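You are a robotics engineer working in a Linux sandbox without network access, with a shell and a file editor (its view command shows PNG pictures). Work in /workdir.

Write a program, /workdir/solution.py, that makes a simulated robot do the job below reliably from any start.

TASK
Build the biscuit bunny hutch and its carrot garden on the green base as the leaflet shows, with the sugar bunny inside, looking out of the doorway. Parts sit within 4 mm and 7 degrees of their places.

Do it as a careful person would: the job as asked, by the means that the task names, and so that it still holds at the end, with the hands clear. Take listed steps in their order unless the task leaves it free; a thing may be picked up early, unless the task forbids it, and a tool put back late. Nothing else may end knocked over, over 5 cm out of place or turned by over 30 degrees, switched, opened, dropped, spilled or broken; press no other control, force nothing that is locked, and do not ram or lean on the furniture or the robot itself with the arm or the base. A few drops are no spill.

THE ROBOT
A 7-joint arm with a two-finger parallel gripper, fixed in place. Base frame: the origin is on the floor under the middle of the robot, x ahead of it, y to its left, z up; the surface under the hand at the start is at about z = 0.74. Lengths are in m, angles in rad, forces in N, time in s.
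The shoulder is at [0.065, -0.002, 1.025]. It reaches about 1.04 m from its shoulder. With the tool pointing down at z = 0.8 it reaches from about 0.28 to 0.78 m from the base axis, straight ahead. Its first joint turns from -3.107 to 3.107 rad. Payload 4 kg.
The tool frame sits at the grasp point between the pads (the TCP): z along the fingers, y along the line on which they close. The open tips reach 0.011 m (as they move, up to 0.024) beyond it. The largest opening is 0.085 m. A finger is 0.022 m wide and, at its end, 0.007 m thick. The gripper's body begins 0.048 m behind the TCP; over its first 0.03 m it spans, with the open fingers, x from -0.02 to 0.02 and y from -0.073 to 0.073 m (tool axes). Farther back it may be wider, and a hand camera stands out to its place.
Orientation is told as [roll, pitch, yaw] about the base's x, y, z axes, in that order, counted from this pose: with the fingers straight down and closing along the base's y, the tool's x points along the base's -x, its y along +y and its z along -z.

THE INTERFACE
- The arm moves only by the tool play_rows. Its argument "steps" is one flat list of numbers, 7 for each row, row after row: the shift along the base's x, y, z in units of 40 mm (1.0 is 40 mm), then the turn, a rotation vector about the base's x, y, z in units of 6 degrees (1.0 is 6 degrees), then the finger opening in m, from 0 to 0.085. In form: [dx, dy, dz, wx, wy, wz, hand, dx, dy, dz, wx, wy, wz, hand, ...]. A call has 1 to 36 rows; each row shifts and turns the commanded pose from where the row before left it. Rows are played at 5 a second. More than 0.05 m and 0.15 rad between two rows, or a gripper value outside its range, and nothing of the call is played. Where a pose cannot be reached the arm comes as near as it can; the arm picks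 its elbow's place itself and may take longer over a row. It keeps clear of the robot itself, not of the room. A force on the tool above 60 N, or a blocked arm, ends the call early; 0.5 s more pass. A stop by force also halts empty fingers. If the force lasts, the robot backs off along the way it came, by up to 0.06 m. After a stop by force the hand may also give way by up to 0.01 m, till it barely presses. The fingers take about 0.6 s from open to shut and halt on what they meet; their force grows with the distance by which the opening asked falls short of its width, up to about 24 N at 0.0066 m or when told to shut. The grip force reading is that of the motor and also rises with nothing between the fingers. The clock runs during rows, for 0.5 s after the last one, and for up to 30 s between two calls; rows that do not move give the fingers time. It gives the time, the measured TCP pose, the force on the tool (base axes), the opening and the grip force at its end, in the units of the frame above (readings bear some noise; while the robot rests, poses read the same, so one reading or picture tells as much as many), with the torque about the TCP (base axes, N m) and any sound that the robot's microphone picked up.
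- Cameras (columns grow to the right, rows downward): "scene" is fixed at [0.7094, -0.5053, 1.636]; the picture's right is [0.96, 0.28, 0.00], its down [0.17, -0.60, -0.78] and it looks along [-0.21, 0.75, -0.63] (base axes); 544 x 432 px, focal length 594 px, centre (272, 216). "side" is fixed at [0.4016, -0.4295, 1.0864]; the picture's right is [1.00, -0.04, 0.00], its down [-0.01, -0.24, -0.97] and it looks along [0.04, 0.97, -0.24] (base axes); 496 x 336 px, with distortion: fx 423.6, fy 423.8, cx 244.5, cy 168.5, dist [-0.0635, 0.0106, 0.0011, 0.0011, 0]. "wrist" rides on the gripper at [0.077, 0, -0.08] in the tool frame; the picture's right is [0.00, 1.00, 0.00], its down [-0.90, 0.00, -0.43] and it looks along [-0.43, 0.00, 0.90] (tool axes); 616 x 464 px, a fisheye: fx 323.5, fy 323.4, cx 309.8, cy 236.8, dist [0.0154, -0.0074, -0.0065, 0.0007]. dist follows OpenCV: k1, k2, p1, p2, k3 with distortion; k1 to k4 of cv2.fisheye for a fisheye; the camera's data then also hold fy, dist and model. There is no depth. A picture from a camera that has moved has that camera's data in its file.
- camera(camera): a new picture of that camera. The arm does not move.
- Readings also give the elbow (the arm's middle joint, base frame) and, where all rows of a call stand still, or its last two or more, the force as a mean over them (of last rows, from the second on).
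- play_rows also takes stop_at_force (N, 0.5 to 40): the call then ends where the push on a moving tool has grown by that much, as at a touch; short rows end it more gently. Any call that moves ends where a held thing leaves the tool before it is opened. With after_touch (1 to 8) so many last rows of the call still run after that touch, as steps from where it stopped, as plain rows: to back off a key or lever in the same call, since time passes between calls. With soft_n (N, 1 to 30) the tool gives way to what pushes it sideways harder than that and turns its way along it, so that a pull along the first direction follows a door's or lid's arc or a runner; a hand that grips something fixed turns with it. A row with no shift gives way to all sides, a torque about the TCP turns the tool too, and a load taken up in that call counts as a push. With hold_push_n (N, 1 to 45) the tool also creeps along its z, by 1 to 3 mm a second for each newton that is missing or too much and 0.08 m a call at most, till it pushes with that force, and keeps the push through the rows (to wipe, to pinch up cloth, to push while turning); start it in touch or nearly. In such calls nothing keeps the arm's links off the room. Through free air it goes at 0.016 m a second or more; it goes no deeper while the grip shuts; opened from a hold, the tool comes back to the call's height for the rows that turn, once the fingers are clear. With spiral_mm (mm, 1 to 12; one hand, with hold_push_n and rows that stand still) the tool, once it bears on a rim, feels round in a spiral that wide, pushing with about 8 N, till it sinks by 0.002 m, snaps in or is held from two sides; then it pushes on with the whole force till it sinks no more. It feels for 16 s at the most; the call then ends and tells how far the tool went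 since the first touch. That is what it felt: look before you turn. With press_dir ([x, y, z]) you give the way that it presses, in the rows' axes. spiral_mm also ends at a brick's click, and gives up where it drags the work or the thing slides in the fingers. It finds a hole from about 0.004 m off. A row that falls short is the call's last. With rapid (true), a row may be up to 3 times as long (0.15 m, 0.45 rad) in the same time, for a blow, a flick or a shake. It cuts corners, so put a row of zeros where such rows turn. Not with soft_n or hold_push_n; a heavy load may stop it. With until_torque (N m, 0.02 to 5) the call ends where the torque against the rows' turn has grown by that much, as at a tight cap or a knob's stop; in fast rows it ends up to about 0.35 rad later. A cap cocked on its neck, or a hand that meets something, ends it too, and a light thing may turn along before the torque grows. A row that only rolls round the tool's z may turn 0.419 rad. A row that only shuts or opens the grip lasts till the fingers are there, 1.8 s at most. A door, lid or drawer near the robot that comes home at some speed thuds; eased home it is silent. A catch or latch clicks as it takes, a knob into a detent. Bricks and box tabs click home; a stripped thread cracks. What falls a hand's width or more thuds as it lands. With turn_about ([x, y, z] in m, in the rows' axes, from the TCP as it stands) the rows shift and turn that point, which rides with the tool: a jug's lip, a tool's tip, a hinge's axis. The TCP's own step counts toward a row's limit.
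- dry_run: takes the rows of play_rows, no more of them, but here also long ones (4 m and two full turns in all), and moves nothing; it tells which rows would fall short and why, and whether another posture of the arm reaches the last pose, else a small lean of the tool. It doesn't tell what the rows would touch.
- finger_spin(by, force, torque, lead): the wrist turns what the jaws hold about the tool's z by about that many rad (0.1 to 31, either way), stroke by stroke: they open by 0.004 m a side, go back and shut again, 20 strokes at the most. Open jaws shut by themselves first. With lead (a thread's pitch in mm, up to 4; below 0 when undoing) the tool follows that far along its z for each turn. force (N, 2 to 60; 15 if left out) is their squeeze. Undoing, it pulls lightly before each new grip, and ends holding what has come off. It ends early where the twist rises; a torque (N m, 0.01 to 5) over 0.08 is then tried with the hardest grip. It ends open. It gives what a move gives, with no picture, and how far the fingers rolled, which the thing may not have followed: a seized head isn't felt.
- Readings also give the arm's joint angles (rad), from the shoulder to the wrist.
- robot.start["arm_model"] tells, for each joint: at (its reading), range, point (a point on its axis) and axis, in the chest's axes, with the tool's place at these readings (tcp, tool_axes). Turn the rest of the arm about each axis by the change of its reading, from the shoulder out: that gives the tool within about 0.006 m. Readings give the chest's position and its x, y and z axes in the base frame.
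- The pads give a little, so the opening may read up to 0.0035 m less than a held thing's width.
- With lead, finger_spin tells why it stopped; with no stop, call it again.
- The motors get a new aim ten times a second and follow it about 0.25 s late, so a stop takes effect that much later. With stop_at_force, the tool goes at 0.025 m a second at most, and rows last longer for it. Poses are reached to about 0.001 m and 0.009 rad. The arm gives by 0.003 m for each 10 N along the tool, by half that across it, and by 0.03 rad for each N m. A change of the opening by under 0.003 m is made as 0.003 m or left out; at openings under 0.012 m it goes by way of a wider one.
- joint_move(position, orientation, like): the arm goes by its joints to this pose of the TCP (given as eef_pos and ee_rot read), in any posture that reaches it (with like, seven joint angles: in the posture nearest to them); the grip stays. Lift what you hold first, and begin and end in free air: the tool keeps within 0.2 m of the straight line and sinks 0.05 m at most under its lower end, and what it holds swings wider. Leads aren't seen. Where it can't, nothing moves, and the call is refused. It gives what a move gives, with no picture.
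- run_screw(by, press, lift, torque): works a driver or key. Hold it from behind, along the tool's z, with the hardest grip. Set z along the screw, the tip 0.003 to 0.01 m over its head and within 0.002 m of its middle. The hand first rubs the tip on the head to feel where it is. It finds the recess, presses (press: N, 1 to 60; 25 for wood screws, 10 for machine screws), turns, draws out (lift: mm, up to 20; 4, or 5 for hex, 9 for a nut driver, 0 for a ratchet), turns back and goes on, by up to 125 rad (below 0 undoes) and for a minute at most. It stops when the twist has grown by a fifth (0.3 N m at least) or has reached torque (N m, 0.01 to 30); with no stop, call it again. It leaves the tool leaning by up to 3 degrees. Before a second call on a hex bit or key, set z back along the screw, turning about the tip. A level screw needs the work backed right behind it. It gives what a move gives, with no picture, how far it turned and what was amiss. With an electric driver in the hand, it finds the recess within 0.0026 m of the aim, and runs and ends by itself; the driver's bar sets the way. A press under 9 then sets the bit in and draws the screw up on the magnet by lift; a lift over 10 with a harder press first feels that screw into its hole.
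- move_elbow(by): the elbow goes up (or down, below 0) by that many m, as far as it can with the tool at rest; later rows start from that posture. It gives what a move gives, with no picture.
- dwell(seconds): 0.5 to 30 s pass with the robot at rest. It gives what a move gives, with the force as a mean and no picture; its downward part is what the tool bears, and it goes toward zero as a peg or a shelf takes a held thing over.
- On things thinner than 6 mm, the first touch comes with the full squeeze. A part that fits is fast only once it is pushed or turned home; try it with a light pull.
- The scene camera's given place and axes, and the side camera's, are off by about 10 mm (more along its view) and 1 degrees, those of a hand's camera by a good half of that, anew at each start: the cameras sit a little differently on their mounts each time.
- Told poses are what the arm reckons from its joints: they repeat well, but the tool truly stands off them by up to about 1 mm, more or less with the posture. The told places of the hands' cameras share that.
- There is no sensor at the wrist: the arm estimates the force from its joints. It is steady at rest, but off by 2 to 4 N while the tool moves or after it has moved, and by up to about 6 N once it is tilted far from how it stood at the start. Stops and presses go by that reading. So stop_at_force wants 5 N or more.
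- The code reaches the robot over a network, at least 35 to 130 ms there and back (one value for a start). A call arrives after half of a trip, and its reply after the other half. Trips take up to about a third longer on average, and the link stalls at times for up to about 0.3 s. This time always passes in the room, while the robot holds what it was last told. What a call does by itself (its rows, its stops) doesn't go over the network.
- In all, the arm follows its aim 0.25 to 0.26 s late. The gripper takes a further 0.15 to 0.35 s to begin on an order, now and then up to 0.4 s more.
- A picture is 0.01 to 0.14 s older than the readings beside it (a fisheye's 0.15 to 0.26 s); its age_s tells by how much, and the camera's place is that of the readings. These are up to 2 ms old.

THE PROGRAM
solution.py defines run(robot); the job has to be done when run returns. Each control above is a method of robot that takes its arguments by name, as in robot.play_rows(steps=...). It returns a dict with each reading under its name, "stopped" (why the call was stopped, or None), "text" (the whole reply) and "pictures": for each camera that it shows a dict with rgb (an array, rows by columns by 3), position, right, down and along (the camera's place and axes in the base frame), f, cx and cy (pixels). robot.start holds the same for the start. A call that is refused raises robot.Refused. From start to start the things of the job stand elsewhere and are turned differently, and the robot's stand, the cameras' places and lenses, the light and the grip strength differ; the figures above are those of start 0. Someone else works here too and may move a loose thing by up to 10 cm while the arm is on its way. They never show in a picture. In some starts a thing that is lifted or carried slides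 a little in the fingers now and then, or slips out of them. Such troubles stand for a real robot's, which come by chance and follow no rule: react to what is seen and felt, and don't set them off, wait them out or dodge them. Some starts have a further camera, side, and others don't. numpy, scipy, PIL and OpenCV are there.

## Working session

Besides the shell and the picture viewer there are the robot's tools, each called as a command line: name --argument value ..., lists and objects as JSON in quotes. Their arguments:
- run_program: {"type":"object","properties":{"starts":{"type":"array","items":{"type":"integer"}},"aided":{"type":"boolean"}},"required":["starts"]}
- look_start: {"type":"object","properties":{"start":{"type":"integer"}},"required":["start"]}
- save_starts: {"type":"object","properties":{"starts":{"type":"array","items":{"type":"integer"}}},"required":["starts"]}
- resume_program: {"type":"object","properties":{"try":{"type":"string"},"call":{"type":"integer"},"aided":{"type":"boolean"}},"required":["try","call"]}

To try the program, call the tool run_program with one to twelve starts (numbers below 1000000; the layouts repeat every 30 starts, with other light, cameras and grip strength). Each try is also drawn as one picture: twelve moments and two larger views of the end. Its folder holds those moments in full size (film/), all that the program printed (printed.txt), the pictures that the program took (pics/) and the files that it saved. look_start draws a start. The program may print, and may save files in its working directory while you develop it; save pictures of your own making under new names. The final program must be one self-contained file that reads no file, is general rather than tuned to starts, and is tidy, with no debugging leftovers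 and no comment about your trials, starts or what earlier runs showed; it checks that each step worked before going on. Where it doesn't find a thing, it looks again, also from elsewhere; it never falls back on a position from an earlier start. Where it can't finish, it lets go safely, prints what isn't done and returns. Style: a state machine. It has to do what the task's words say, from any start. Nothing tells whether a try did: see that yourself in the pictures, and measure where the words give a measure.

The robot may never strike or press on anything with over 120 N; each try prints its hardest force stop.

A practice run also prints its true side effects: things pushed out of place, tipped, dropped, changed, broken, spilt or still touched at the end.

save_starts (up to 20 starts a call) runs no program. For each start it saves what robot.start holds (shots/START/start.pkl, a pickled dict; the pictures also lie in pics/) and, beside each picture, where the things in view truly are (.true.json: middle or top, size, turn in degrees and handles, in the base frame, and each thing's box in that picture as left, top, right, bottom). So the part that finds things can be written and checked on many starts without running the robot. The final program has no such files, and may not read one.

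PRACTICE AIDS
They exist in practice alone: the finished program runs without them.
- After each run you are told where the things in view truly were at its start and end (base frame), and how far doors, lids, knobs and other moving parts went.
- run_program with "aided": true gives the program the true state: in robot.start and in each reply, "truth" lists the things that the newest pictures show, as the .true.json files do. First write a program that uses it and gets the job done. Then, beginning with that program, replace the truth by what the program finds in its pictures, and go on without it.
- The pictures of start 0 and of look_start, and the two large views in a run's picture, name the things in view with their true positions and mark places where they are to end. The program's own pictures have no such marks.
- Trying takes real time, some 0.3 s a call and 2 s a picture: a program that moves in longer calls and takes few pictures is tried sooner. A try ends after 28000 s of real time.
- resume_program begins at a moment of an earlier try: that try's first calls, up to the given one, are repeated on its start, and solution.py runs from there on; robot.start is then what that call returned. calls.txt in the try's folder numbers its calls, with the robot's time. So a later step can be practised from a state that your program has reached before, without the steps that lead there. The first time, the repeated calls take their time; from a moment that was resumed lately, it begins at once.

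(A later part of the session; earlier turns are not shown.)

```bash
cd /workdir && cat src/a_geometry.py src/c_vision.py
```

```text
"""Builds the biscuit bunny hutch and its carrot garden.

The parts are known by their shapes. The wrist camera finds them by fitting those shapes to the
edges in its pictures: on the table, in the fingers and in their places. A small planner picks
grasps and ways that keep the hand clear of everything else, and a state machine takes the
leaflet's steps in order, checking each one before it goes on.
"""
import itertools
from functools import cached_property, lru_cache

import cv2
import numpy as np
from scipy import ndimage
from scipy.spatial import ConvexHull
from scipy.spatial.transform import Rotation

MM = 0.001
DEG = np.pi / 180
MM_DEG = np.array([MM, MM, MM, DEG, DEG, DEG])
UP = np.array([0.0, 0.0, 1.0])


# ---------------------------------------------------------------------------------------------
# Poses: 4 x 4 matrices
# ---------------------------------------------------------------------------------------------

def unit(v):
    v = np.asarray(v, float)
    return v / np.maximum(np.linalg.norm(v, axis=-1, keepdims=True), 1e-12)


def length(v):
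    return float(np.linalg.norm(v))


def wrap(angle):
    return (angle + np.pi) % (2 * np.pi) - np.pi


def pose(rotation=np.eye(3), position=(0.0, 0.0, 0.0)):
    T = np.eye(4)
    T[:3, :3], T[:3, 3] = rotation, position
    return T


def shift(x=0.0, y=0.0, z=0.0):
    return pose(position=(x, y, z))


def turn(x=0.0, y=0.0, z=0.0):
    """The pose that turns by this rotation vector."""
    return pose(cv2.Rodrigues(np.array([x, y, z], float))[0])


def inverse(T):
    return pose(T[:3, :3].T, -T[:3, :3].T @ T[:3, 3])


def carry(T, points):
    return np.asarray(points, float) @ T[:3, :3].T + T[:3, 3]


def rotation_vector(R):
    return Rotation.from_matrix(R[:3, :3]).as_rotvec()


def nudged(T, step):
    """T shifted by step[:3] and turned about its own origin by step[3:], both in its own axes."""
    return T @ shift(*step[:3]) @ turn(*step[3:])


def offset(A, B):
    """The step for which nudged(A, step) is B."""
    D = inverse(A) @ B
    return np.r_[D[:3, 3], rotation_vector(D)]


def turned_about(T, point, vector):
    """T turned by a rotation vector about a point, both in the outer frame."""
    return shift(*point) @ turn(*vector) @ shift(*-np.asarray(point)) @ T


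def upright_on(axis):
    """A rotation whose z is the given axis."""
    side = np.cross(UP, axis)
    return turn(*unit(side if length(side) > 1e-9 else (1, 0, 0)) * np.arctan2(length(side), axis[2]))


def heading(T):
    return float(np.arctan2(T[1, 0], T[0, 0]))


def tilt(T):
    return float(np.arccos(np.clip(T[2, 2], -1, 1)))


# ---------------------------------------------------------------------------------------------
# Shapes: unions of convex solids, with sampled edges
# ---------------------------------------------------------------------------------------------

class Solid:
    """The convex hull of some points, given in mm, and its colour."""

    def __init__(self, points, colour):
        self.hull = ConvexHull(np.asarray(points, float) * MM)
        self.points = self.hull.points[self.hull.vertices]
        self.colour = colour
        planes = self.hull.equations
        planes = planes[np.unique(planes.round(5), axis=0, return_index=True)[1]]
        self.normals, self.levels = planes[:, :3], planes[:, 3]
        self.middle = (self.points.min(0) + self.points.max(0)) / 2
        self.radius = np.linalg.norm(self.points - self.middle, axis=1).max()

    def distance(self, points):
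        """Signed distance to the surface; short of the true one off edges and corners."""
        return (points @ self.normals.T + self.levels).max(-1)

    def entry(self, eye, rays):
        """How far each unit ray runs from the eye till it enters the solid; inf if it misses."""
        found = np.full(len(rays), np.inf)
        to = self.middle - eye
        near = np.flatnonzero(to @ to - (rays @ to) ** 2 < self.radius ** 2)
        if len(near):
            slope = rays[near] @ self.normals.T
            t = -(self.normals @ eye + self.levels) / np.where(np.abs(slope) < 1e-9, 1e-9, slope)
            enter = np.where(slope <= -1e-9, t, -np.inf).max(1)
            leave = np.where(slope > -1e-9, t, np.inf).min(1)
            found[near] = np.where((enter < leave) & (enter > 0), enter, np.inf)
        return found

    def edge_samples(self, spacing):
        """Rows of point, piece of edge, and the normals of the two faces that meet there."""
        hull, rows = self.hull, []
        for face, neighbours in enumerate(hull.neighbors):
            for k, other in enumerate(neighbours):
                normals = hull.equations[[face, other], :3]
                if other > face and normals[0] @ normals[1] < 0.99999:
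                    a, b = hull.points[np.delete(hull.simplices[face], k)]
                    n = max(1, round(length(b - a) / spacing))
                    rows += [[a + (b - a) * (i + 0.5) / n, (b - a) / n, *normals] for i in range(n)]
        return np.array(rows)


class Marks:
    """Closed outlines on a level face, between a colour outside them and another within."""

    def __init__(self, outlines, level, outside, within, spacing):
        rows = []
        for outline in outlines:
            corners = np.c_[np.asarray(outline, float), np.full(len(outline), level)] * MM
            for a, b in zip(corners, np.roll(corners, -1, 0)):
                n = max(1, round(length(b - a) / spacing))
                rows += [[a + (b - a) * (i + 0.5) / n, (b - a) / n] for i in range(n)]
        self.points, self.pieces = np.array(rows).transpose(1, 0, 2)
        self.outside, self.within = outside, within


class Shape:
    """A rigid thing made of convex solids; a flat one is ground that other things rest on."""

    def __init__(self, solids, marks=None, spacing=2 * MM, creases=True, flat=False):
        self.solids, self.marks, self.creases, self.spacing, self.flat = solids, marks, creases, spacing, flat
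        self.corners = np.vstack([s.points for s in solids])
        self.low, self.high = self.corners.min(0), self.corners.max(0)
        self.middle = (self.low + self.high) / 2
        self.radius = np.linalg.norm(self.corners - self.middle, axis=1).max()
        self.colours = np.array([s.colour for s in solids], "U8")
        self.planes = np.vstack([np.c_[s.normals, s.levels] for s in solids])
        self.first_planes = np.cumsum([0] + [len(s.levels) for s in solids[:-1]])

    @cached_property
    def edges(self):
        """Samples of the edges that lie on the outside, and the solid that each belongs to."""
        rows, owners = [], []
        for i, solid in enumerate(self.solids):
            samples = solid.edge_samples(self.spacing)
            for other in self.solids:
                if other is not solid:
                    samples = samples[other.distance(samples[:, 0]) > 0.05 * MM]
            rows.append(samples)
            owners.append(np.full(len(samples), i))
        return (*np.vstack(rows).transpose(1, 0, 2), np.concatenate(owners))

    @cached_property
    def frame(self):
        """Points along all edges: two shapes touch only if those of one enter the other."""
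        return np.vstack([self.corners] + [s.edge_samples(self.spacing)[:, 0] for s in self.solids])

    def entry(self, eye, rays):
        """For each ray, how far it runs to the shape and which solid it meets."""
        runs = np.array([s.entry(eye, rays) for s in self.solids])
        return runs.min(0), runs.argmin(0)

    def distance(self, points):
        beyond = self.planes[:, :3] @ points.T + self.planes[:, 3:]
        return np.maximum.reduceat(beyond, self.first_planes).min(0)

    def gap_to(self, points, most):
        """The distance of the nearest of the points, if it is under a limit."""
        points = points[((points > self.low - most) & (points < self.high + most)).all(1)]
        return min(most, self.distance(points).min()) if len(points) else most


def clearance(bodies, obstacles, most=0.03):
    """The least gap between two groups of things, each thing a shape with its pose."""
    for a, A in bodies:
        middle = carry(A, a.middle)
        for b, B in obstacles:
            local = (middle - B[:3, 3]) @ B[:3, :3]
            if length(local - np.clip(local, b.low, b.high)) - a.radius < most:
                relative = inverse(B) @ A
                most = b.gap_to(carry(relative, a.frame), most)
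                most = a.gap_to(carry(inverse(relative), b.frame), most)
                if most < 0:
                    return most
    return most


def rectangle(x, y, width, depth):
    return [(x + i * width / 2, y + j * depth / 2) for i, j in ((-1, -1), (1, -1), (1, 1), (-1, 1))]


def circle(x, y, radius, sides=20):
    angles = (np.arange(sides) + 0.5) * 2 * np.pi / sides
    return np.c_[x + radius * np.cos(angles), y + radius * np.sin(angles)]


def rounded(width, depth, radius):
    return [(x + np.sign(x) * (width / 2 - radius), y + np.sign(y) * (depth / 2 - radius))
            for x, y in circle(0, 0, radius, 12)]


def box(xs, ys, zs):
    return list(itertools.product(xs, ys, zs))


def slab(outline, bottom, top):
    return [(x, y, z) for x, y in outline for z in (bottom, top)]


def panel(outline, thickness):
    return [(x, y, z) for x, z in outline for y in (-thickness / 2, thickness / 2)]


def lathe(profile, sides=20):
    return [(x, y, z) for radius, z in profile for x, y in circle(0, 0, radius, sides)]


def egg(middle, radii, rings=7, sides=14):
    angles = (np.arange(rings) + 0.5) * np.pi / rings
    return np.array(lathe(zip(np.sin(angles), np.cos(angles)), sides)) * 1.02 * radii + middle


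def mirrored(outline):
    """An outline and its mirror image."""
    return [outline, [(-x, z) for x, z in outline]]


# ---------------------------------------------------------------------------------------------
# Pictures and the fitting of shapes to their edges
# ---------------------------------------------------------------------------------------------

class View:
    """One picture with its camera, and the things that stand right before it: the hand and its load."""

    def __init__(self, picture, white=None, hand=()):
        axes = np.array([picture["right"], picture["down"], picture["along"]], float).T
        u, _, vt = np.linalg.svd(axes)
        self.told = pose(u @ vt, picture["position"])
        self.T = self.told
        self.focal = np.array([picture["f"], picture.get("fy", picture["f"])], float)
        self.centre = np.array([picture["cx"], picture["cy"]], float)
        self.fisheye = picture.get("model") == "fisheye"
        self.dist = np.array(picture.get("dist", np.zeros(5)), float)
        self.hand = list(hand)
        self.image = cv2.GaussianBlur(np.asarray(picture["rgb"], np.float32), (0, 0), 0.6)
        self.size, self.white = np.array(self.image.shape[1::-1]), np.ones(3)
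        self.balance(white_of(self.image) if white is None else white)

    def balance(self, white):
        """Takes out the colour cast that shows in white things, and evens the brightness."""
        image, self.white = self.image * (self.white / white).astype(np.float32), white
        self.image = image / np.float32(np.percentile(image[::4, ::4].mean(2), 92))

    @property
    def eye(self):
        return self.T[:3, 3]

    def project(self, points):
        X = (points - self.eye) @ self.T[:3, :3]
        k = self.dist
        if self.fisheye:
            r = np.maximum(np.hypot(X[..., 0], X[..., 1]), 1e-12)
            t = np.minimum(np.arctan2(r, X[..., 2]), 1.5)
            t2 = t * t
            scale = t * (1 + t2 * (k[0] + t2 * (k[1] + t2 * (k[2] + t2 * k[3])))) / r
        else:
            z = np.maximum(X[..., 2], 1e-3)
            r2 = np.minimum((X[..., 0] ** 2 + X[..., 1] ** 2) / z ** 2, 1.0)
            scale = (1 + r2 * (k[0] + r2 * (k[1] + r2 * k[4]))) / z
        return X[..., :2] * scale[..., None] * self.focal + self.centre

    def rays(self, pixels):
        q = (np.asarray(pixels, float) - self.centre) / self.focal
        bent = np.maximum(np.linalg.norm(q, axis=-1), 1e-9)
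        k, t = self.dist, bent
        for _ in range(5):
            t2 = t * t
            rest = k[2] + t2 * k[3] if self.fisheye else k[4]
            t = bent / (1 + t2 * (k[0] + t2 * (k[1] + t2 * rest)))
        angle = t if self.fisheye else np.arctan(t)
        local = np.concatenate([q * (np.sin(angle) / bent)[..., None], np.cos(angle)[..., None]], -1)
        return local @ self.T[:3, :3].T

    def holds(self, pixels, border=3):
        inside = ((pixels > border) & (pixels < self.size - 1 - border)).all(-1)
        if self.fisheye:
            inside &= np.linalg.norm((pixels - self.centre) / self.focal, axis=-1) < 1.02
        return inside

    def sample(self, pixels, image=None):
        """The picture's values at an array of pixels of any shape."""
        image = self.image if image is None else image
        flat = np.asarray(pixels, np.float32).reshape(-1, 2)
        padded = np.zeros((len(flat) // 1024 * 1024 + 1024, 2), np.float32)
        padded[:len(flat)] = flat
        values = cv2.remap(image, padded.reshape(-1, 1024, 2), None, cv2.INTER_LINEAR)
        return values.reshape(len(padded), -1)[:len(flat)].reshape(pixels.shape[:-1] + image.shape[2:])

    @cached_property
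    def unblocked(self):
        """An image that is 1 where the picture shows the room, and not the fingers or the lens's rim."""
        columns, rows = self.size // 4
        pixels = np.stack(np.meshgrid(np.arange(columns), np.arange(rows)), -1).reshape(-1, 2) * 4 + 1.5
        free = self.holds(pixels) & ~hidden(self.eye, self.eye + self.rays(pixels), self.hand)
        free = cv2.erode(free.reshape(rows, columns).astype(np.float32), np.ones((3, 3)))
        return cv2.resize(free, tuple(self.size), interpolation=cv2.INTER_NEAREST)

    def apart_from(self, things):
        """The same, with 0 also where these things show."""
        free = self.unblocked.copy()
        for shape, T in things:
            for solid in shape.solids:
                pixels = self.project(carry(T, solid.points))
                if self.holds(pixels).any():
                    cv2.fillConvexPoly(free, cv2.convexHull(pixels.round().astype(np.int32)), 0)
        return cv2.erode(free, np.ones((3, 3))) if things else free


def white_of(image):
    """The colour of white things in a picture, scaled to a mean of one."""
    pixels = image[::3, ::3].reshape(-1, 3)
    top = pixels.max(1)
    pale = pixels[(top - pixels.min(1) < 0.4 * top) & (top < 250)]
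    bright = pale[pale.sum(1) >= np.percentile(pale.sum(1), 85)]
    white = np.median(bright, 0)
    return white / white.mean()


def hue_of(rgb):
    """Two measures of colour that hardly depend on brightness: red and blue against green."""
    logs = np.log(np.maximum(rgb, 0) + 0.04)
    return logs[..., 0] - logs[..., 1], logs[..., 2] - logs[..., 1]


def likeness(rgb, colour):
    """0 to 1: how well pixels agree with a named colour."""
    brightness = rgb.mean(-1)
    if colour == "dark":
        return np.clip((0.6 - brightness) / 0.25, 0, 1)
    (red, blue), (red_spread, blue_spread), dimmest = COLOURS[colour]
    a, b = hue_of(rgb)
    off = ((a - red) / red_spread) ** 2 + ((b - blue) / blue_spread) ** 2
    return np.clip(2 * brightness / dimmest - 1, 0, 1) / (1 + off ** 2)


def hidden(eye, points, things, slack=1 * MM):
    """Which of the points lie behind one of the things, each a shape with its pose."""
    reach = np.linalg.norm(points - eye, axis=1)
    rays = (points - eye) / reach[:, None]
    covered = np.zeros(len(points), bool)
    for shape, T in things:
        to = carry(T, shape.middle) - eye
        near = ~covered & (to @ to - (rays @ to) ** 2 < shape.radius ** 2)
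        if near.any():
            runs = shape.entry(carry(inverse(T), eye), rays[near] @ T[:3, :3])[0]
            covered[near] = runs < reach[near] - slack
    return covered


class Outline:
    """The edges of a shape that a view should show: points, outward normals and colours."""

    def __init__(self, shape, T, view, others=()):
        eye = carry(inverse(T), view.eye)
        points, pieces, first, second, owners = shape.edges
        rays = unit(points - eye)
        a, b = (first * rays).sum(1), (second * rays).sum(1)
        rim = a * b < 0
        keep = rim | (shape.creases & (a < -0.05) & (b < -0.05) & ((first * second).sum(1) < 0.75))
        normals = np.where(rim[:, None], first * np.abs(b)[:, None] + second * np.abs(a)[:, None],
                           np.cross(pieces, rays))
        points, pieces, owners, rim, normals = (x[keep] for x in (points, pieces, owners, rim, unit(normals)))
        inner = shape.colours[owners]
        outer = np.where(rim, "any", inner)
        if len(shape.solids) > 1:
            depth = np.linalg.norm(points - eye, axis=1)
            aside = normals * depth[:, None] / view.focal[0] * 0.8
            runs, met = shape.entry(eye, unit(np.vstack([points - aside, points + aside]) - eye))
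            (runs_in, runs_out), (met_in, met_out) = runs.reshape(2, -1), met.reshape(2, -1)
            inner = shape.colours[met_in]
            outer = np.where(np.isfinite(runs_out), shape.colours[met_out], "any")
            own_in, own_out = (met_in == owners) & np.isfinite(runs_in), (met_out == owners) & np.isfinite(runs_out)
            keep = (own_in | (own_out & (np.abs(runs_in - depth) < 2 * MM))) & (own_out | (runs_out > depth - 2 * MM))
            keep &= (inner != outer) | (own_in & np.where(rim, runs_out > depth + 4 * MM, own_out))
            points, pieces, normals, inner, outer = (x[keep] for x in (points, pieces, normals, inner, outer))
        marks = shape.marks
        if marks is not None and eye[2] > marks.points[0, 2]:
            keep = ~hidden(eye, marks.points, [(shape, pose())])
            points = np.vstack([points, marks.points[keep]])
            pieces = np.vstack([pieces, marks.pieces[keep]])
            normals = np.vstack([normals, unit(np.cross(marks.pieces, marks.points - eye))[keep]])
            inner = np.r_[inner, np.full(keep.sum(), marks.outside)]
            outer = np.r_[outer, np.full(keep.sum(), marks.within)]
        span = np.linalg.norm(np.cross(pieces, unit(points - eye)), axis=1)
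        points, normals = carry(T, points), normals @ T[:3, :3].T
        pixel = np.linalg.norm(points - view.eye, axis=1) / view.focal[0]
        keep = view.holds(view.project(points))
        for side in (-2, 2):
            keep[keep] = ~hidden(view.eye, (points + side * normals * pixel[:, None])[keep],
                                 [*others, *view.hand], 2.5 * MM)
        self.points, self.normals, self.pixel = points[keep], normals[keep], pixel[keep]
        self.inner, self.outer = inner[keep], outer[keep]
        self.span = (span / pixel)[keep]
        self.view = view

    def evidence(self, reach):
        """Along each normal, pixel by pixel: how much it looks like this edge, and the contrast."""
        steps = np.arange(-reach - 2, reach + 3)
        across = self.points[:, None] + self.normals[:, None] * (self.pixel[:, None] * steps)[..., None]
        rgb = self.view.sample(self.view.project(across))
        contrast = np.linalg.norm(rgb[:, 2:] - rgb[:, :-2], axis=-1)
        before, after = rgb[:, :-4], rgb[:, 4:]
        score = contrast[:, 1:-1] / (rgb[:, 2:-2].mean(-1) + 0.15)
        score = score ** 2 / (score ** 2 + 0.09 ** 2)
        for inner, outer in set(zip(self.inner, self.outer)):
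            rows = (self.inner == inner) & (self.outer == outer)
            agree = likeness(before[rows], inner)
            if outer == "hollow":
                light = before[rows].mean(-1)
                agree *= (light / np.maximum.accumulate(light + 1e-6, 1)) ** 3
                agree *= np.clip(4 * (1 - after[rows].mean(-1) / (light + 1e-6)), 0, 1)
            elif inner == "pink":
                # The icing has white lines on it; its edge is where no more of it follows.
                agree *= 1 - 0.9 * np.maximum.accumulate(likeness(after[rows], inner)[:, ::-1], 1)[:, ::-1]
            elif outer == "any":
                agree *= 1 - 0.6 * likeness(after[rows], inner)
            elif outer == inner:
                agree *= 0.7 * likeness(after[rows], inner)
            else:
                agree *= 0.3 + 0.7 * likeness(after[rows], outer)
            score[rows] *= agree
        peak = (contrast[:, 1:-1] >= contrast[:, :-2]) & (contrast[:, 1:-1] > contrast[:, 2:])
        return score * peak, contrast

    def measure(self, reach):
        """How many pixels outward the picture has each edge point, and how surely."""
        score, contrast = self.evidence(reach)
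        steps = np.arange(-reach, reach + 1)
        best = (score * np.exp(-0.5 * (steps / (0.8 * reach)) ** 2)).argmax(1)
        rows = np.arange(len(best))
        low, mid, high = (contrast[rows, best + i] for i in range(3))
        between = np.clip(0.5 * (high - low) / np.maximum(2 * mid - low - high, 1e-6), -0.5, 0.5)
        return steps[best] + between, score[rows, best]

    def slopes(self, T):
        """How each edge point moves outward, in pixels, as pose T is nudged."""
        normals = self.normals @ T[:3, :3]
        return np.c_[normals, np.cross(carry(inverse(T), self.points), normals)] / self.pixel[:, None]


def robust_step(slopes, misses, weights, stiffness, pull, scale):
    """The step that best explains the misses, against a prior; also how well it is pinned down."""
    step = np.zeros(slopes.shape[1])
    for width in scale * np.array([2.0, 1.4, 1.0, 1.0]):
        trust = weights / (1 + ((misses - slopes @ step) / width) ** 2) ** 2
        information = slopes.T @ (slopes * trust[:, None]) + stiffness
        step = np.linalg.solve(information, slopes.T @ (trust * misses) + stiffness @ pull)
    return step, information


def weight_of(outline, sure, reach):
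    return sure * np.minimum(outline.span, 6) / 6 / max(1.0, reach / 3) ** 2


def agreement(shape, T, views, others=()):
    """The share of the shape's outline that the views bear out, and that outline's length in px.

    A short outline counts for less, as it may agree by chance.
    """
    borne = total = 0.0
    for view in views:
        outline = Outline(shape, T, view, others)
        if len(outline.span):
            misses, sure = outline.measure(2)
            borne += (outline.span * sure * np.exp(-0.5 * (misses / 1.3) ** 2)).sum()
            total += outline.span.sum()
    return borne / (total + 25), total


def fit(shape, T, views, spread, others=(), reaches=(10, 6, 4, 3, 2), pivot=None):
    """The pose near T at which the shape's edges lie on those in the views.

    spread says how far it may be from T, along and about the axes of a pivot (its own if none).
    """
    prior = T
    lever = pose() if pivot is None else inverse(pivot) @ T
    lift = np.kron(np.eye(2), lever[:3, :3])
    lift[:3, 3:] = np.cross(lever[:3, 3], lever[:3, :3], axis=0)
    stiffness = lift.T @ np.diag(1 / np.asarray(spread, float) ** 2) @ lift
    for reach in reaches:
        rows = []
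        for view in views:
            outline = Outline(shape, T, view, others)
            if len(outline.span):
                misses, sure = outline.measure(reach)
                rows.append(np.c_[outline.slopes(T), misses, weight_of(outline, sure, reach)])
        if not rows:
            break
        rows = np.vstack(rows)
        step, _ = robust_step(rows[:, :6], rows[:, 6], rows[:, 7], stiffness, offset(T, prior),
                              max(1.0, reach / 2.5))
        T = nudged(T, step)
    return T


def calibrate(T, views, reaches=(16, 16, 10, 6, 4, 3, 2, 2)):
    """Finds, from views of the base, its pose and how the camera truly sits on its mount."""
    prior, mount = T, pose()
    spread = np.r_[0.05, 0.05, 1 * MM, 0.1 * DEG, 0.1 * DEG, 0.3, 8 * MM, 8 * MM, 20 * MM, [1 * DEG] * 3,
                   ([0.3 * MM] * 3 + [0.02 * DEG] * 3) * len(views)]
    wobble = [pose() for _ in views]
    for reach in reaches:
        rows = []
        for i, view in enumerate(views):
            view.T = view.told @ mount @ wobble[i]
            outline = Outline(BASE, T, view)
            if len(outline.span):
                misses, sure = outline.measure(reach)
                slopes = np.zeros((len(misses), len(spread)))
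                slopes[:, :6] = outline.slopes(T)
                slopes[:, 6:12] = slopes[:, 12 + 6 * i:18 + 6 * i] = -outline.slopes(view.T)
                rows.append(np.c_[slopes, misses, weight_of(outline, sure, reach)])
        rows = np.vstack(rows)
        pull = np.concatenate([offset(T, prior)] + [offset(W, pose()) for W in [mount, *wobble]])
        step, _ = robust_step(rows[:, :-2], rows[:, -2], rows[:, -1], np.diag(1 / spread ** 2), pull,
                              max(1.0, reach / 2.5))
        T, mount = nudged(T, step[:6]), nudged(mount, step[6:12])
        wobble = [nudged(W, step[12 + 6 * i:18 + 6 * i]) for i, W in enumerate(wobble)]
    for view, W in zip(views, wobble):
        view.T = view.told @ mount @ W
    return T, mount
```

```bash
cd /workdir && cat dev/ed.py dev/show.sh dev/ov.sh && cat dev/wrap.py && dev/show.sh 021_start231 "doorway gable is off" 14 2 1 | cut -c1-200
```

```text
import glob
def sub(f,a,b,n=1):
    f=glob.glob('/workdir/src/%s_*.py'%f)[0] if len(f)==1 else f
    s=open(f).read(); assert s.count(a)>=1,(f,a); assert n==0 or s.count(a)==1,('many',f,a); open(f,'w').write(s.replace(a,b))
def between(f,a,b,new):
    f=glob.glob('/workdir/src/%s_*.py'%f)[0] if len(f)==1 else f
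    s=open(f).read(); i=s.index(a); j=s.index(b,i+1) if b else len(s); open(f,'w').write(s[:i]+new+s[j:])
#!/bin/sh
# show.sh run pattern before after
sed -e 's/  */ /g' -e 's/ cpu[0-9]*//' -e 's/\[ /[/g' -e 's/\. / /g' -e 's/\.\]/]/g' -e 's/stopped in row//' /workdir/runs/*$1/dev.txt | grep -m${5:-1} -B${3:-12} -A${4:-12} -E "$2" | cut -c1-125 | awk '/^ /{printf "%s |", $0; next}{printf "\n%s:", $0}'; echo
#!/bin/sh
for r in /workdir/runs/$1*; do printf "== %s: " ${r#*start}; grep -E "SETBACK|FORCED|^reseat" $r/dev.txt | sed -e 's/ *SETBACK //' -e 's/the //g' -e 's/marzipan //; s/biscuit //; s/sugar //; s/wafer //' -e 's/forced: held.*//' -e 's/stopped in row [0-9]*: //' -e 's/held thing left.*/SLIP/' -e 's/^reseat.*/reseat/' -e 's/is not yet in its place/staged/; s/there is no \(.*\) to be had/no \1/; s/cannot be taken/stuck/; s/  */ /g' | cut -c1-50 | grep . | uniq -c | awk '{n=$1; $1=""; printf "%s%s;", $0, (n>1?" x" n:"")}' | cut -c1-${2:-330}; done


import pickle as _pickle, time as _time, traceback as _tb
_run = run
_LOG = open("dev.txt", "w")
_SNAPS = []
_LIMIT = 99
class _Stop(Exception): pass
np.set_printoptions(linewidth=200, precision=1, suppress=True)
def _note(*a):
    _LOG.write(" ".join(str(x) for x in a) + "\n"); _LOG.flush()
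def _r(v): return (np.asarray(v) / MM_DEG).round(1) + 0.0
def _snap(job):
    sc = job.scene
    return dict(call=len(PROXY.calls), state=_state.now, white=job.white, mount=job.mount, tool=job.arm.T, gap=job.arm.gap, grasp=job.grasp and job.grasp.T,
                base=sc and sc.base, part=sc and job.part in sc.parts and sc.parts.index(job.part), place=job.place and PLACES.index(job.place) if job.place in PLACES else None,
                parts=sc and [(p.kind.name, p.T, PLACES.index(p.place) if p.place in PLACES else None) for p in sc.parts],
                fixtures=sc and [([k.shape for k in FIXTURE_KINDS].index(s), T) for s, T in sc.fixtures])
def _state(job, state):
    _state.now, _state.job = state.__name__, job
    if _state.now == "pick": _FAULT.arm(job)
    if _state.now == "choose" and sum(p.place is not None for p in job.scene.parts) >= _LIMIT: raise _Stop()
    _SNAPS.append(dict(_snap(job), what="state"))
    _note("%s %s [%d] t%.0f cpu%.0f" % (state.__name__, job.part.kind.name if job.part and state.__name__ == "locate" else "", len(PROXY.calls), PROXY.time, _time.process_time()))
def _true(part, T=None):
    T = part.T if T is None else T
    ts = [t for t in PROXY.truth or [] if t["name"] == part.kind.name]
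    if not ts: return ""
    c = part.kind.centre(T); t = min(ts, key=lambda t: length(c - t["centre"]))
    half = 360 if part.kind is BUNNIES else 180
    dy = 0 if part.kind is CARROTS else (heading(T) / DEG - t["yaw"] + half / 2) % half - half / 2
    return "err %s y%.0f t%.0f/%d" % (((c - t["centre"]) / MM).round(0) + 0.0, dy, tilt(T) / DEG, t["tilt"])
def _seen(job, view):
    _SNAPS.append(dict(_snap(job), what="view"))
    if job.load: _note("     held", _true(job.part))
def _off(sc, part, place, goal, angle):
    d = (part.centre - part.kind.centre(goal)) @ sc.base[:3, :3]
    if length(d) < 0.02: _note("   off %s" % place.name, _r(np.r_[d, angle, 0, 0])[:4])
def _plan(job, a):
    b, c = Stop(job.scene, job.part, job.target).stance(a.grasp)
    _note("   plan %.1f+%.1f to %s slant %.0f/%.0f lean %.1f/%.1f open %.0f roll %.1f/%.1f" % (a.cost, c, job.target.name, 180 - tilt(a.held) / DEG, 180 - tilt(b.held) / DEG, a.lean / DEG, b.lean / DEG, a.opening / MM, posture(a.held)[2], posture(b.held)[2]))
def _confirmed(scene, part, T, share, last):
    _note("   fit %s %.2f %.2f" % (part.kind.name[-6:], share, last), _r(offset(part.T, T)), _true(part, T), "face %.1f" % face_evidence(T[None], part.views)[0] if part.kind is BUNNIES else "")
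def _stock(job, views):
    sc = job.scene; truth = PROXY.all
    s = "   stock fix %s" % "".join(str(sum(sh is k.shape for sh, _ in sc.fixtures)) for k in FIXTURE_KINDS)
    for k in PART_KINDS:
        ps = [p for p in sc.parts if p.kind is k]; ts = [t for t in truth.get(k.name, [])]
        s += " %s:%s" % (k.name[-4:], ",".join("%.0f" % (min(length(p.centre - t["centre"]) for t in ts) / MM) if ts else "?" for p in ps if p.place is None))
    _note(s, "door", [round(float(DOORWAY_GABLES.telltale(p.T, views)), 2) for p in sc.parts if p.kind in PANEL_KINDS[:2]])
_DROP = {}
class _Fault:
    """Practice only: opens the fingers in mid-carry to exercise the recovery."""
    rng = at = None; count = 0
    def arm(s, job):
        if s.rng is None: s.rng = np.random.default_rng(int(abs(job.mount[:3, 3]).sum() * 1e9) + _DROP.get("seed", 0))
        p = _DROP.get(job.part.kind.name.split()[-1], 0)
        s.at = s.rng.random() if s.rng.random() < p and s.count < _DROP.get("most", 3) and job.target in PLACES and not getattr(s, "just", False) else None
        s.just = s.at is not None
    def rows(s, kw):
        job = getattr(_state, "job", None)
        if s.at is None or _state.now != "carry_over" or not job.load: return False
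        rows = np.reshape(kw["steps"], (-1, 7)).copy(); i = int(s.at * max(len(rows) - 3, 1))
        rows[i:, 6] = min(job.grasp.width + .007, .085); rows = np.vstack([rows[:i + 3], [[0] * 6 + [rows[-1, 6]]] * 3])
        kw["steps"] = rows.ravel().tolist(); s.at = None; s.count += 1
        _note("   FORCED", job.part.kind.name, i); return True
_FAULT = _Fault()
class _Proxy:
    def __init__(s, robot):
        s.robot, s.start, s.Refused, s.calls = robot, robot.start, robot.Refused, []
        s.truth, s.time, s.all = robot.start.get("truth"), 0, {}
    def __getattr__(s, name):
        def call(**kw):
            forced = name == "play_rows" and _FAULT.rows(kw)
            try: reply = getattr(s.robot, name)(**kw)
            except s.robot.Refused as e:
                s.calls.append((name, kw, e.args)); _note("REFUSED", name, e); raise
            if forced: reply = dict(reply, stopped="forced: the held thing left the tool")
            slim = dict(reply); slim["pictures"] = {c: {k: v for k, v in p.items() if k != "rgb"} for c, p in (reply.get("pictures") or {}).items()}
            s.calls.append((name, kw, slim)); s.time = reply.get("time", s.time)
            if name == "camera" and reply.get("truth"):
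                s.truth = reply["truth"]
                for t in s.truth: s.all.setdefault(t["name"], []).append(t); s.all[t["name"]] = s.all[t["name"]][-60:]
            text = reply.get("text", "")
            if name != "dry_run" and reply.get("stopped") and ("stop_at_force" not in kw or "left" in reply["stopped"]): _note("     STOP", len(s.calls), reply["stopped"][:140])
            elif name != "dry_run" and reply.get("stopped"): _note("     stop", reply["stopped"][:60])
            for l in text.split("\n"):
                if "sound" in l or "heard" in l: _note("     SOUND", l[:120])
            return reply
        return call
def run(robot):
    global PROXY
    PROXY = _Proxy(robot)
    try: _run(PROXY)
    except _Stop: pass
    except Exception:
        _note(_tb.format_exc()); raise
    finally:
        _pickle.dump(dict(start=robot.start, calls=PROXY.calls, snaps=_SNAPS), open("calls.pkl", "wb"))
 off a carrot [0.3 0.8 0.5 0.2] | fit carrot 0.41 0.28 [0.1 0.4 0.5 0.1 0.1 0 ] err [0 0 2] y0 t1/0  | off a carrot [0.7 -0.3 0.8 0.7] | fit carrot 0.40 0.30 [-0.2 0.4 0.2 0.5 -0.6 0 ] err [-1 0 2] y0
choose [604] t1170:
inspect [604] t1170: base 0.59 2514 [-0.2 0.4 0 0 0 0 ] | fit gable 0.27 0.15 [1.8 3.7 -1.2 3.8 -1.1 -1.9] err [4 4 0] y6 t0/0  | off the doorway gable [-1.3 5.6 -0.3 6.6] | SETBACK the doorway gable 
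choose [610] t1195:
locate doorway gable [610] t1195:
```

```bash
cd /workdir && cat dev/dv.py; cat dev/t55.py; cat dev/t58.py
```

```text
import glob,pickle,sys,time,json
for _f in sorted(glob.glob('/workdir/src/[a-y]_*.py')): exec(compile(open(_f).read(),_f,'exec'))
from PIL import Image,ImageDraw
np.set_printoptions(linewidth=200,precision=2,suppress=True)
def loadlog(run,tags=None):
    L=pickle.load(open(f'/workdir/runs/{run}/log.pkl','rb'))
    w=np.median([View(l['pic']).white for l in L[:13] if l['cam']=='wrist'],0)
    V=[]
    for l in L:
        v=View(l['pic'],w,[(fingers(l['gap']),pose(l['R'],l['p']))]) if l['cam']=='wrist' else View(l['pic']); v.tool=pose(l['R'],l['p']) if l['cam']=='wrist' else None; v.tag=l['tag']; v.truth=l['truth']; v.rgb=l['pic']['rgb']; V.append(v)
    return V
def tpose(t,z=None):
    return shift(t['centre'][0],t['centre'][1],t['foot_top_z'][0] if z is None else z)@turn(z=t['yaw']*DEG)
def draw(view,items,others=(),sc=4,pad=14,size=None,gain=1.0,meas=True,full=False):
    O=[Outline(s,T,view,others) for s,T in items]
    allp=np.vstack([view.project(carry(T,s.corners)) for s,T in items])
    lo=np.maximum(allp.min(0)-pad,0).astype(int); hi=np.minimum(allp.max(0)+pad,view.size).astype(int)
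    if full or (hi<=lo+4).any(): lo=np.array([0,0]);hi=view.size
    if size: sc=size/max(hi-lo)
    im=Image.fromarray(np.clip(view.image*210*gain,0,255).astype(np.uint8)).crop((*lo,*hi)).resize(tuple(((hi-lo)*sc).astype(int)),Image.BICUBIC); d=ImageDraw.Draw(im)
    for o in O:
        if not len(o.span): continue
        uv=(view.project(o.points)-lo+0.5)*sc; m,s=o.measure(2)
        for (x,y),mm,ss in zip(uv,m,s):
            d.rectangle([x-.8,y-.8,x+.8,y+.8],fill=(0,255,255) if (ss>0.3 and abs(mm)<1.3) or not meas else (0,0,255))
    return im
def tile(ims,f,cols=3):
    w=max(i.size[0] for i in ims);h=max(i.size[1] for i in ims);W=Image.new('RGB',(w*cols,h*((len(ims)+cols-1)//cols)))
    for j,im in enumerate(ims): W.paste(im,((j%cols)*w,(j//cols)*h))
    W.save('/workdir/view/'+f)
def calibrated(run,n=13):
    V=loadlog(run); t=[t for t in V[0].truth if t['name']=='garden base'][0]; T,M=calibrate(tpose(t),V[:n])
    for v in V[n:]:
        if v.tool is not None: v.T=v.told@M
    return V,T,M
def rect(view,T,xr,yr,res=0.12,grid=10,y=0,gain=1.0,plane='xz'):
    xs=np.arange(xr[0],xr[1],res); ys=np.arange(yr[1],yr[0],-res); X,Y=np.meshgrid(xs,ys)
    P=np.stack([X,0*X+y,Y] if plane=='xz' else [X,Y,0*X+y],-1)*MM; uv=view.project(carry(T,P)).astype(np.float32)
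    im=cv2.remap(view.rgb,uv[...,0],uv[...,1],cv2.INTER_CUBIC); im=Image.fromarray(np.clip(im*1.5*gain,0,255).astype(np.uint8)); d=ImageDraw.Draw(im)
    for x in np.arange(np.ceil(xr[0]/grid),xr[1]/grid)*grid:
        d.text(((x-xr[0])/res-6,0),'%d'%x,fill=(255,255,0))
        for y in np.arange(np.ceil(yr[0]/grid),yr[1]/grid)*grid:
            a,b=(x-xr[0])/res,(yr[1]-y)/res; d.line([a-2,b,a+2,b],fill=(0,255,255)); d.line([a,b-2,a,b+2],fill=(0,255,255))
    for y in np.arange(np.ceil(yr[0]/grid),yr[1]/grid)*grid: d.text((0,(yr[1]-y)/res-5),'%d'%y,fill=(255,255,0))
    return im
def tf(V,name):
    out=[]
    for v in V:
        for t in (v.truth or []):
            if t['name']==name and not any(t['centre']==u['centre'] for u in out): out.append(t)
    return out
SC=np.array([MM,MM,MM,DEG,DEG,DEG])
def rundir(run):
    return run if run.startswith('/') else sorted(glob.glob(f'/workdir/runs/*{run}'))[-1]
def tool_of(r): return pose(Rotation.from_euler("xyz", r["ee_rot"]).as_matrix(), r["eef_pos"]) @ DOWN
def loadcalls(run):
    d=rundir(run); L=pickle.load(open(d+'/calls.pkl','rb')); out=[]; last=L['start']; n=0
    for name,kw,r in L['calls']:
        if not isinstance(r,dict): continue
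        if 'eef_pos' in r: last=r
        if name=='camera':
            for c,p in r['pictures'].items(): out.append((c,p,tool_of(last),last['finger_gap'],r.get('truth')))
    files={c:sorted(glob.glob(d+f'/pics/*_{c}.png'),key=lambda f:int(f.split('/')[-1].split('_')[0]))[1:] for c in ('wrist','scene','side')}
    res=[]
    for c,p,tool,gap,truth in out:
        f=files[c].pop(0); res.append(dict(cam=c,pic=p,file=f,tool=tool,gap=gap,truth=truth,n=int(f.split('/')[-1].split('_')[0])))
    return L,res
def mkview(l,white=None):
    p=dict(l['pic']); p['rgb']=np.array(Image.open(l['file']).convert('RGB'))
    v=View(p,white,[(fingers(l['gap']),l['tool'])]) if l['cam']=='wrist' else View(p)
    v.tool=l['tool'] if l['cam']=='wrist' else None; v.gap=l['gap']
    v.truth=l['truth']; v.rgb=p['rgb']; v.n=l['n']; return v
def survey(run,n=12,skip=0):
    L,P=loadcalls(run); P=[p for p in P if p['cam']=='wrist'][skip:skip+n]
    w=np.median([mkview(p).white for p in P],0); V=[mkview(p,w) for p in P]
    truth=L['start']['truth']; t=[t for t in truth if t['name']=='garden base'][0]
    B,M=calibrate(tpose(t),V); return V,B,M,truth
SHAPES={'garden base':BASE,'window gable':WINDOW_GABLE,'doorway gable':DOORWAY_GABLE,'biscuit wall':WALL,'sugar fence':FENCE,'marzipan carrot':CARROT,'biscuit roof':ROOF,'wafer roll':ROLL,'sugar bunny':BUNNY}
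def truth_pose(t):
    if t['name']=='wafer roll': return shift(*t['centre'])@turn(z=t['yaw']*DEG)@turn(x=90*DEG)
    return tpose(t)
def anysurvey(run):
    import os
    if run[:3] in('013','015'): return survey(run,13,1)
    if os.path.exists(rundir(run)+'/calls.pkl'): return survey(run)
    V,B,M=calibrated(rundir(run).split('/')[-1]); return V[:13],B,M,V[0].truth
RUNS=['start%d'%i for i in range(100,110)]
OLD=['008_start0','008_start7','008_start9','008_start13','009_start5','009_start14']
KD={k.name:k for k in PART_KINDS}
class Run:
    def __init__(s,run):
        s.dir=rundir(run); s.L,s.P=loadcalls(run); s.snaps=s.L['snaps']
        cams=[i+1 for i,c in enumerate(s.L['calls']) if c[0]=='camera']; s.pic=dict(zip(cams,s.P))
        s.views=[x for x in s.snaps if x['what']=='view']; s.last=s.snaps[-1]
    def view(s,x):
        v=mkview(s.pic[x['call']],s.last['white']); v.T=v.told@s.last['mount']; v.snap=x; return v
    def scene(s,x):
        sc=Scene(x['base']); sc.fixtures=[(FIXTURE_KINDS[i].shape,T) for i,T in x['fixtures']]
        for n,T,pl in x['parts']:
            p=Part(KD[n],T); p.place=None if pl is None else PLACES[pl]; sc.parts.append(p)
        return sc
    def held(s,x): return x['parts'][x['part']] if x['grasp'] is not None else None
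def surveys(R):
    out=[];cur=None
    for x in R.snaps:
        if x['what']=='state':
            if cur: out.append((cur,x))
            cur=[] if x['state']=='survey' else None
        elif cur is not None: cur.append(x)
    return [([R.view(x) for x in xs],after) for xs,after in out]
exec(open('/workdir/dev/dv.py').read())
ims=[]
for run in sys.argv[1:]:
    R=Run(run); S=[x for x in R.snaps if x['what']=='state']; seen=[]
    for a,b in zip(S,S[1:]):
        if a['state']=='approach' and b['state']=='choose' and a['call']==b['call']:
            sc=R.scene(a); p=sc.parts[a['part']]; B=inverse(sc.base)
            v=R.view([x for x in R.views if x['call']<=a['call']][-2])
            t=min([t for t in v.truth if t['name']==p.kind.name],key=lambda t:length(t['centre']-p.centre))
            if any(length(p.centre-c)<.02 for c in seen) or length(t['centre']-p.centre)>.012: continue
            seen.append(p.centre)
            st=Stop(sc,p); n=[(len(st.within_reach(g))>0,st.stance(g)[0] is not None) for g in p.kind.grasps]
            print(run[-3:],a['call'],p.kind.name,(carry(B,p.centre)*1e3).round(),'axis',(B@p.T)[:3,2],'err',((p.centre-t['centre'])*1e3).round(),t['tilt'],'grasps',np.sum(n,0),len(n))
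            ims.append(draw(v,[p.thing],size=300,pad=60))
tile(ims,'a.png')
# re-run take_stock on recorded surveys: run:index
exec(open('/workdir/dev/dv.py').read())
def redo(R,views,after,verbose=True):
    before=views[0].snap; sc=R.scene(before if before['parts'] else dict(after,parts=[])); sc.base=after['base']
    t0=time.process_time(); sc.take_stock(views); s=''
    for k in PART_KINDS:
        ts=list({tuple(t['centre']):t for v in views for t in v.truth if t['name']==k.name}.values())
        ps=[p for p in sc.parts if p.kind is k]
        if len(ps)<k.count: s+=' MISSING %s'%k.name[-6:]
        for p in ps:
            if p.place is None and ts:
                t=min(ts,key=lambda t:length(p.centre-t['centre'])); e=length(p.centre-t['centre'])*1e3
                dt=abs(tilt(p.T)/DEG-t['tilt']) if k is not ROLLS else 0
                if e>4 or dt>6 or (p.is_askew and verbose): s+=' %s e%.0f t%.0f/%d'%(k.name[-6:],e,tilt(p.T)/DEG,t['tilt'])
    return sc,s+' (%.0fs)'%(time.process_time()-t0)
if __name__=='__main__':
  for arg in sys.argv[1:]:
    run,*ix=arg.split(':'); R=Run(run); S=surveys(R)
    for i in map(int,ix[0].split(',')) if ix else range(len(S)):
        if i<len(S) and len(S[i][0])>10: print(run[-3:],i,S[i][1]['call'],redo(R,*S[i])[1],flush=True)
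```

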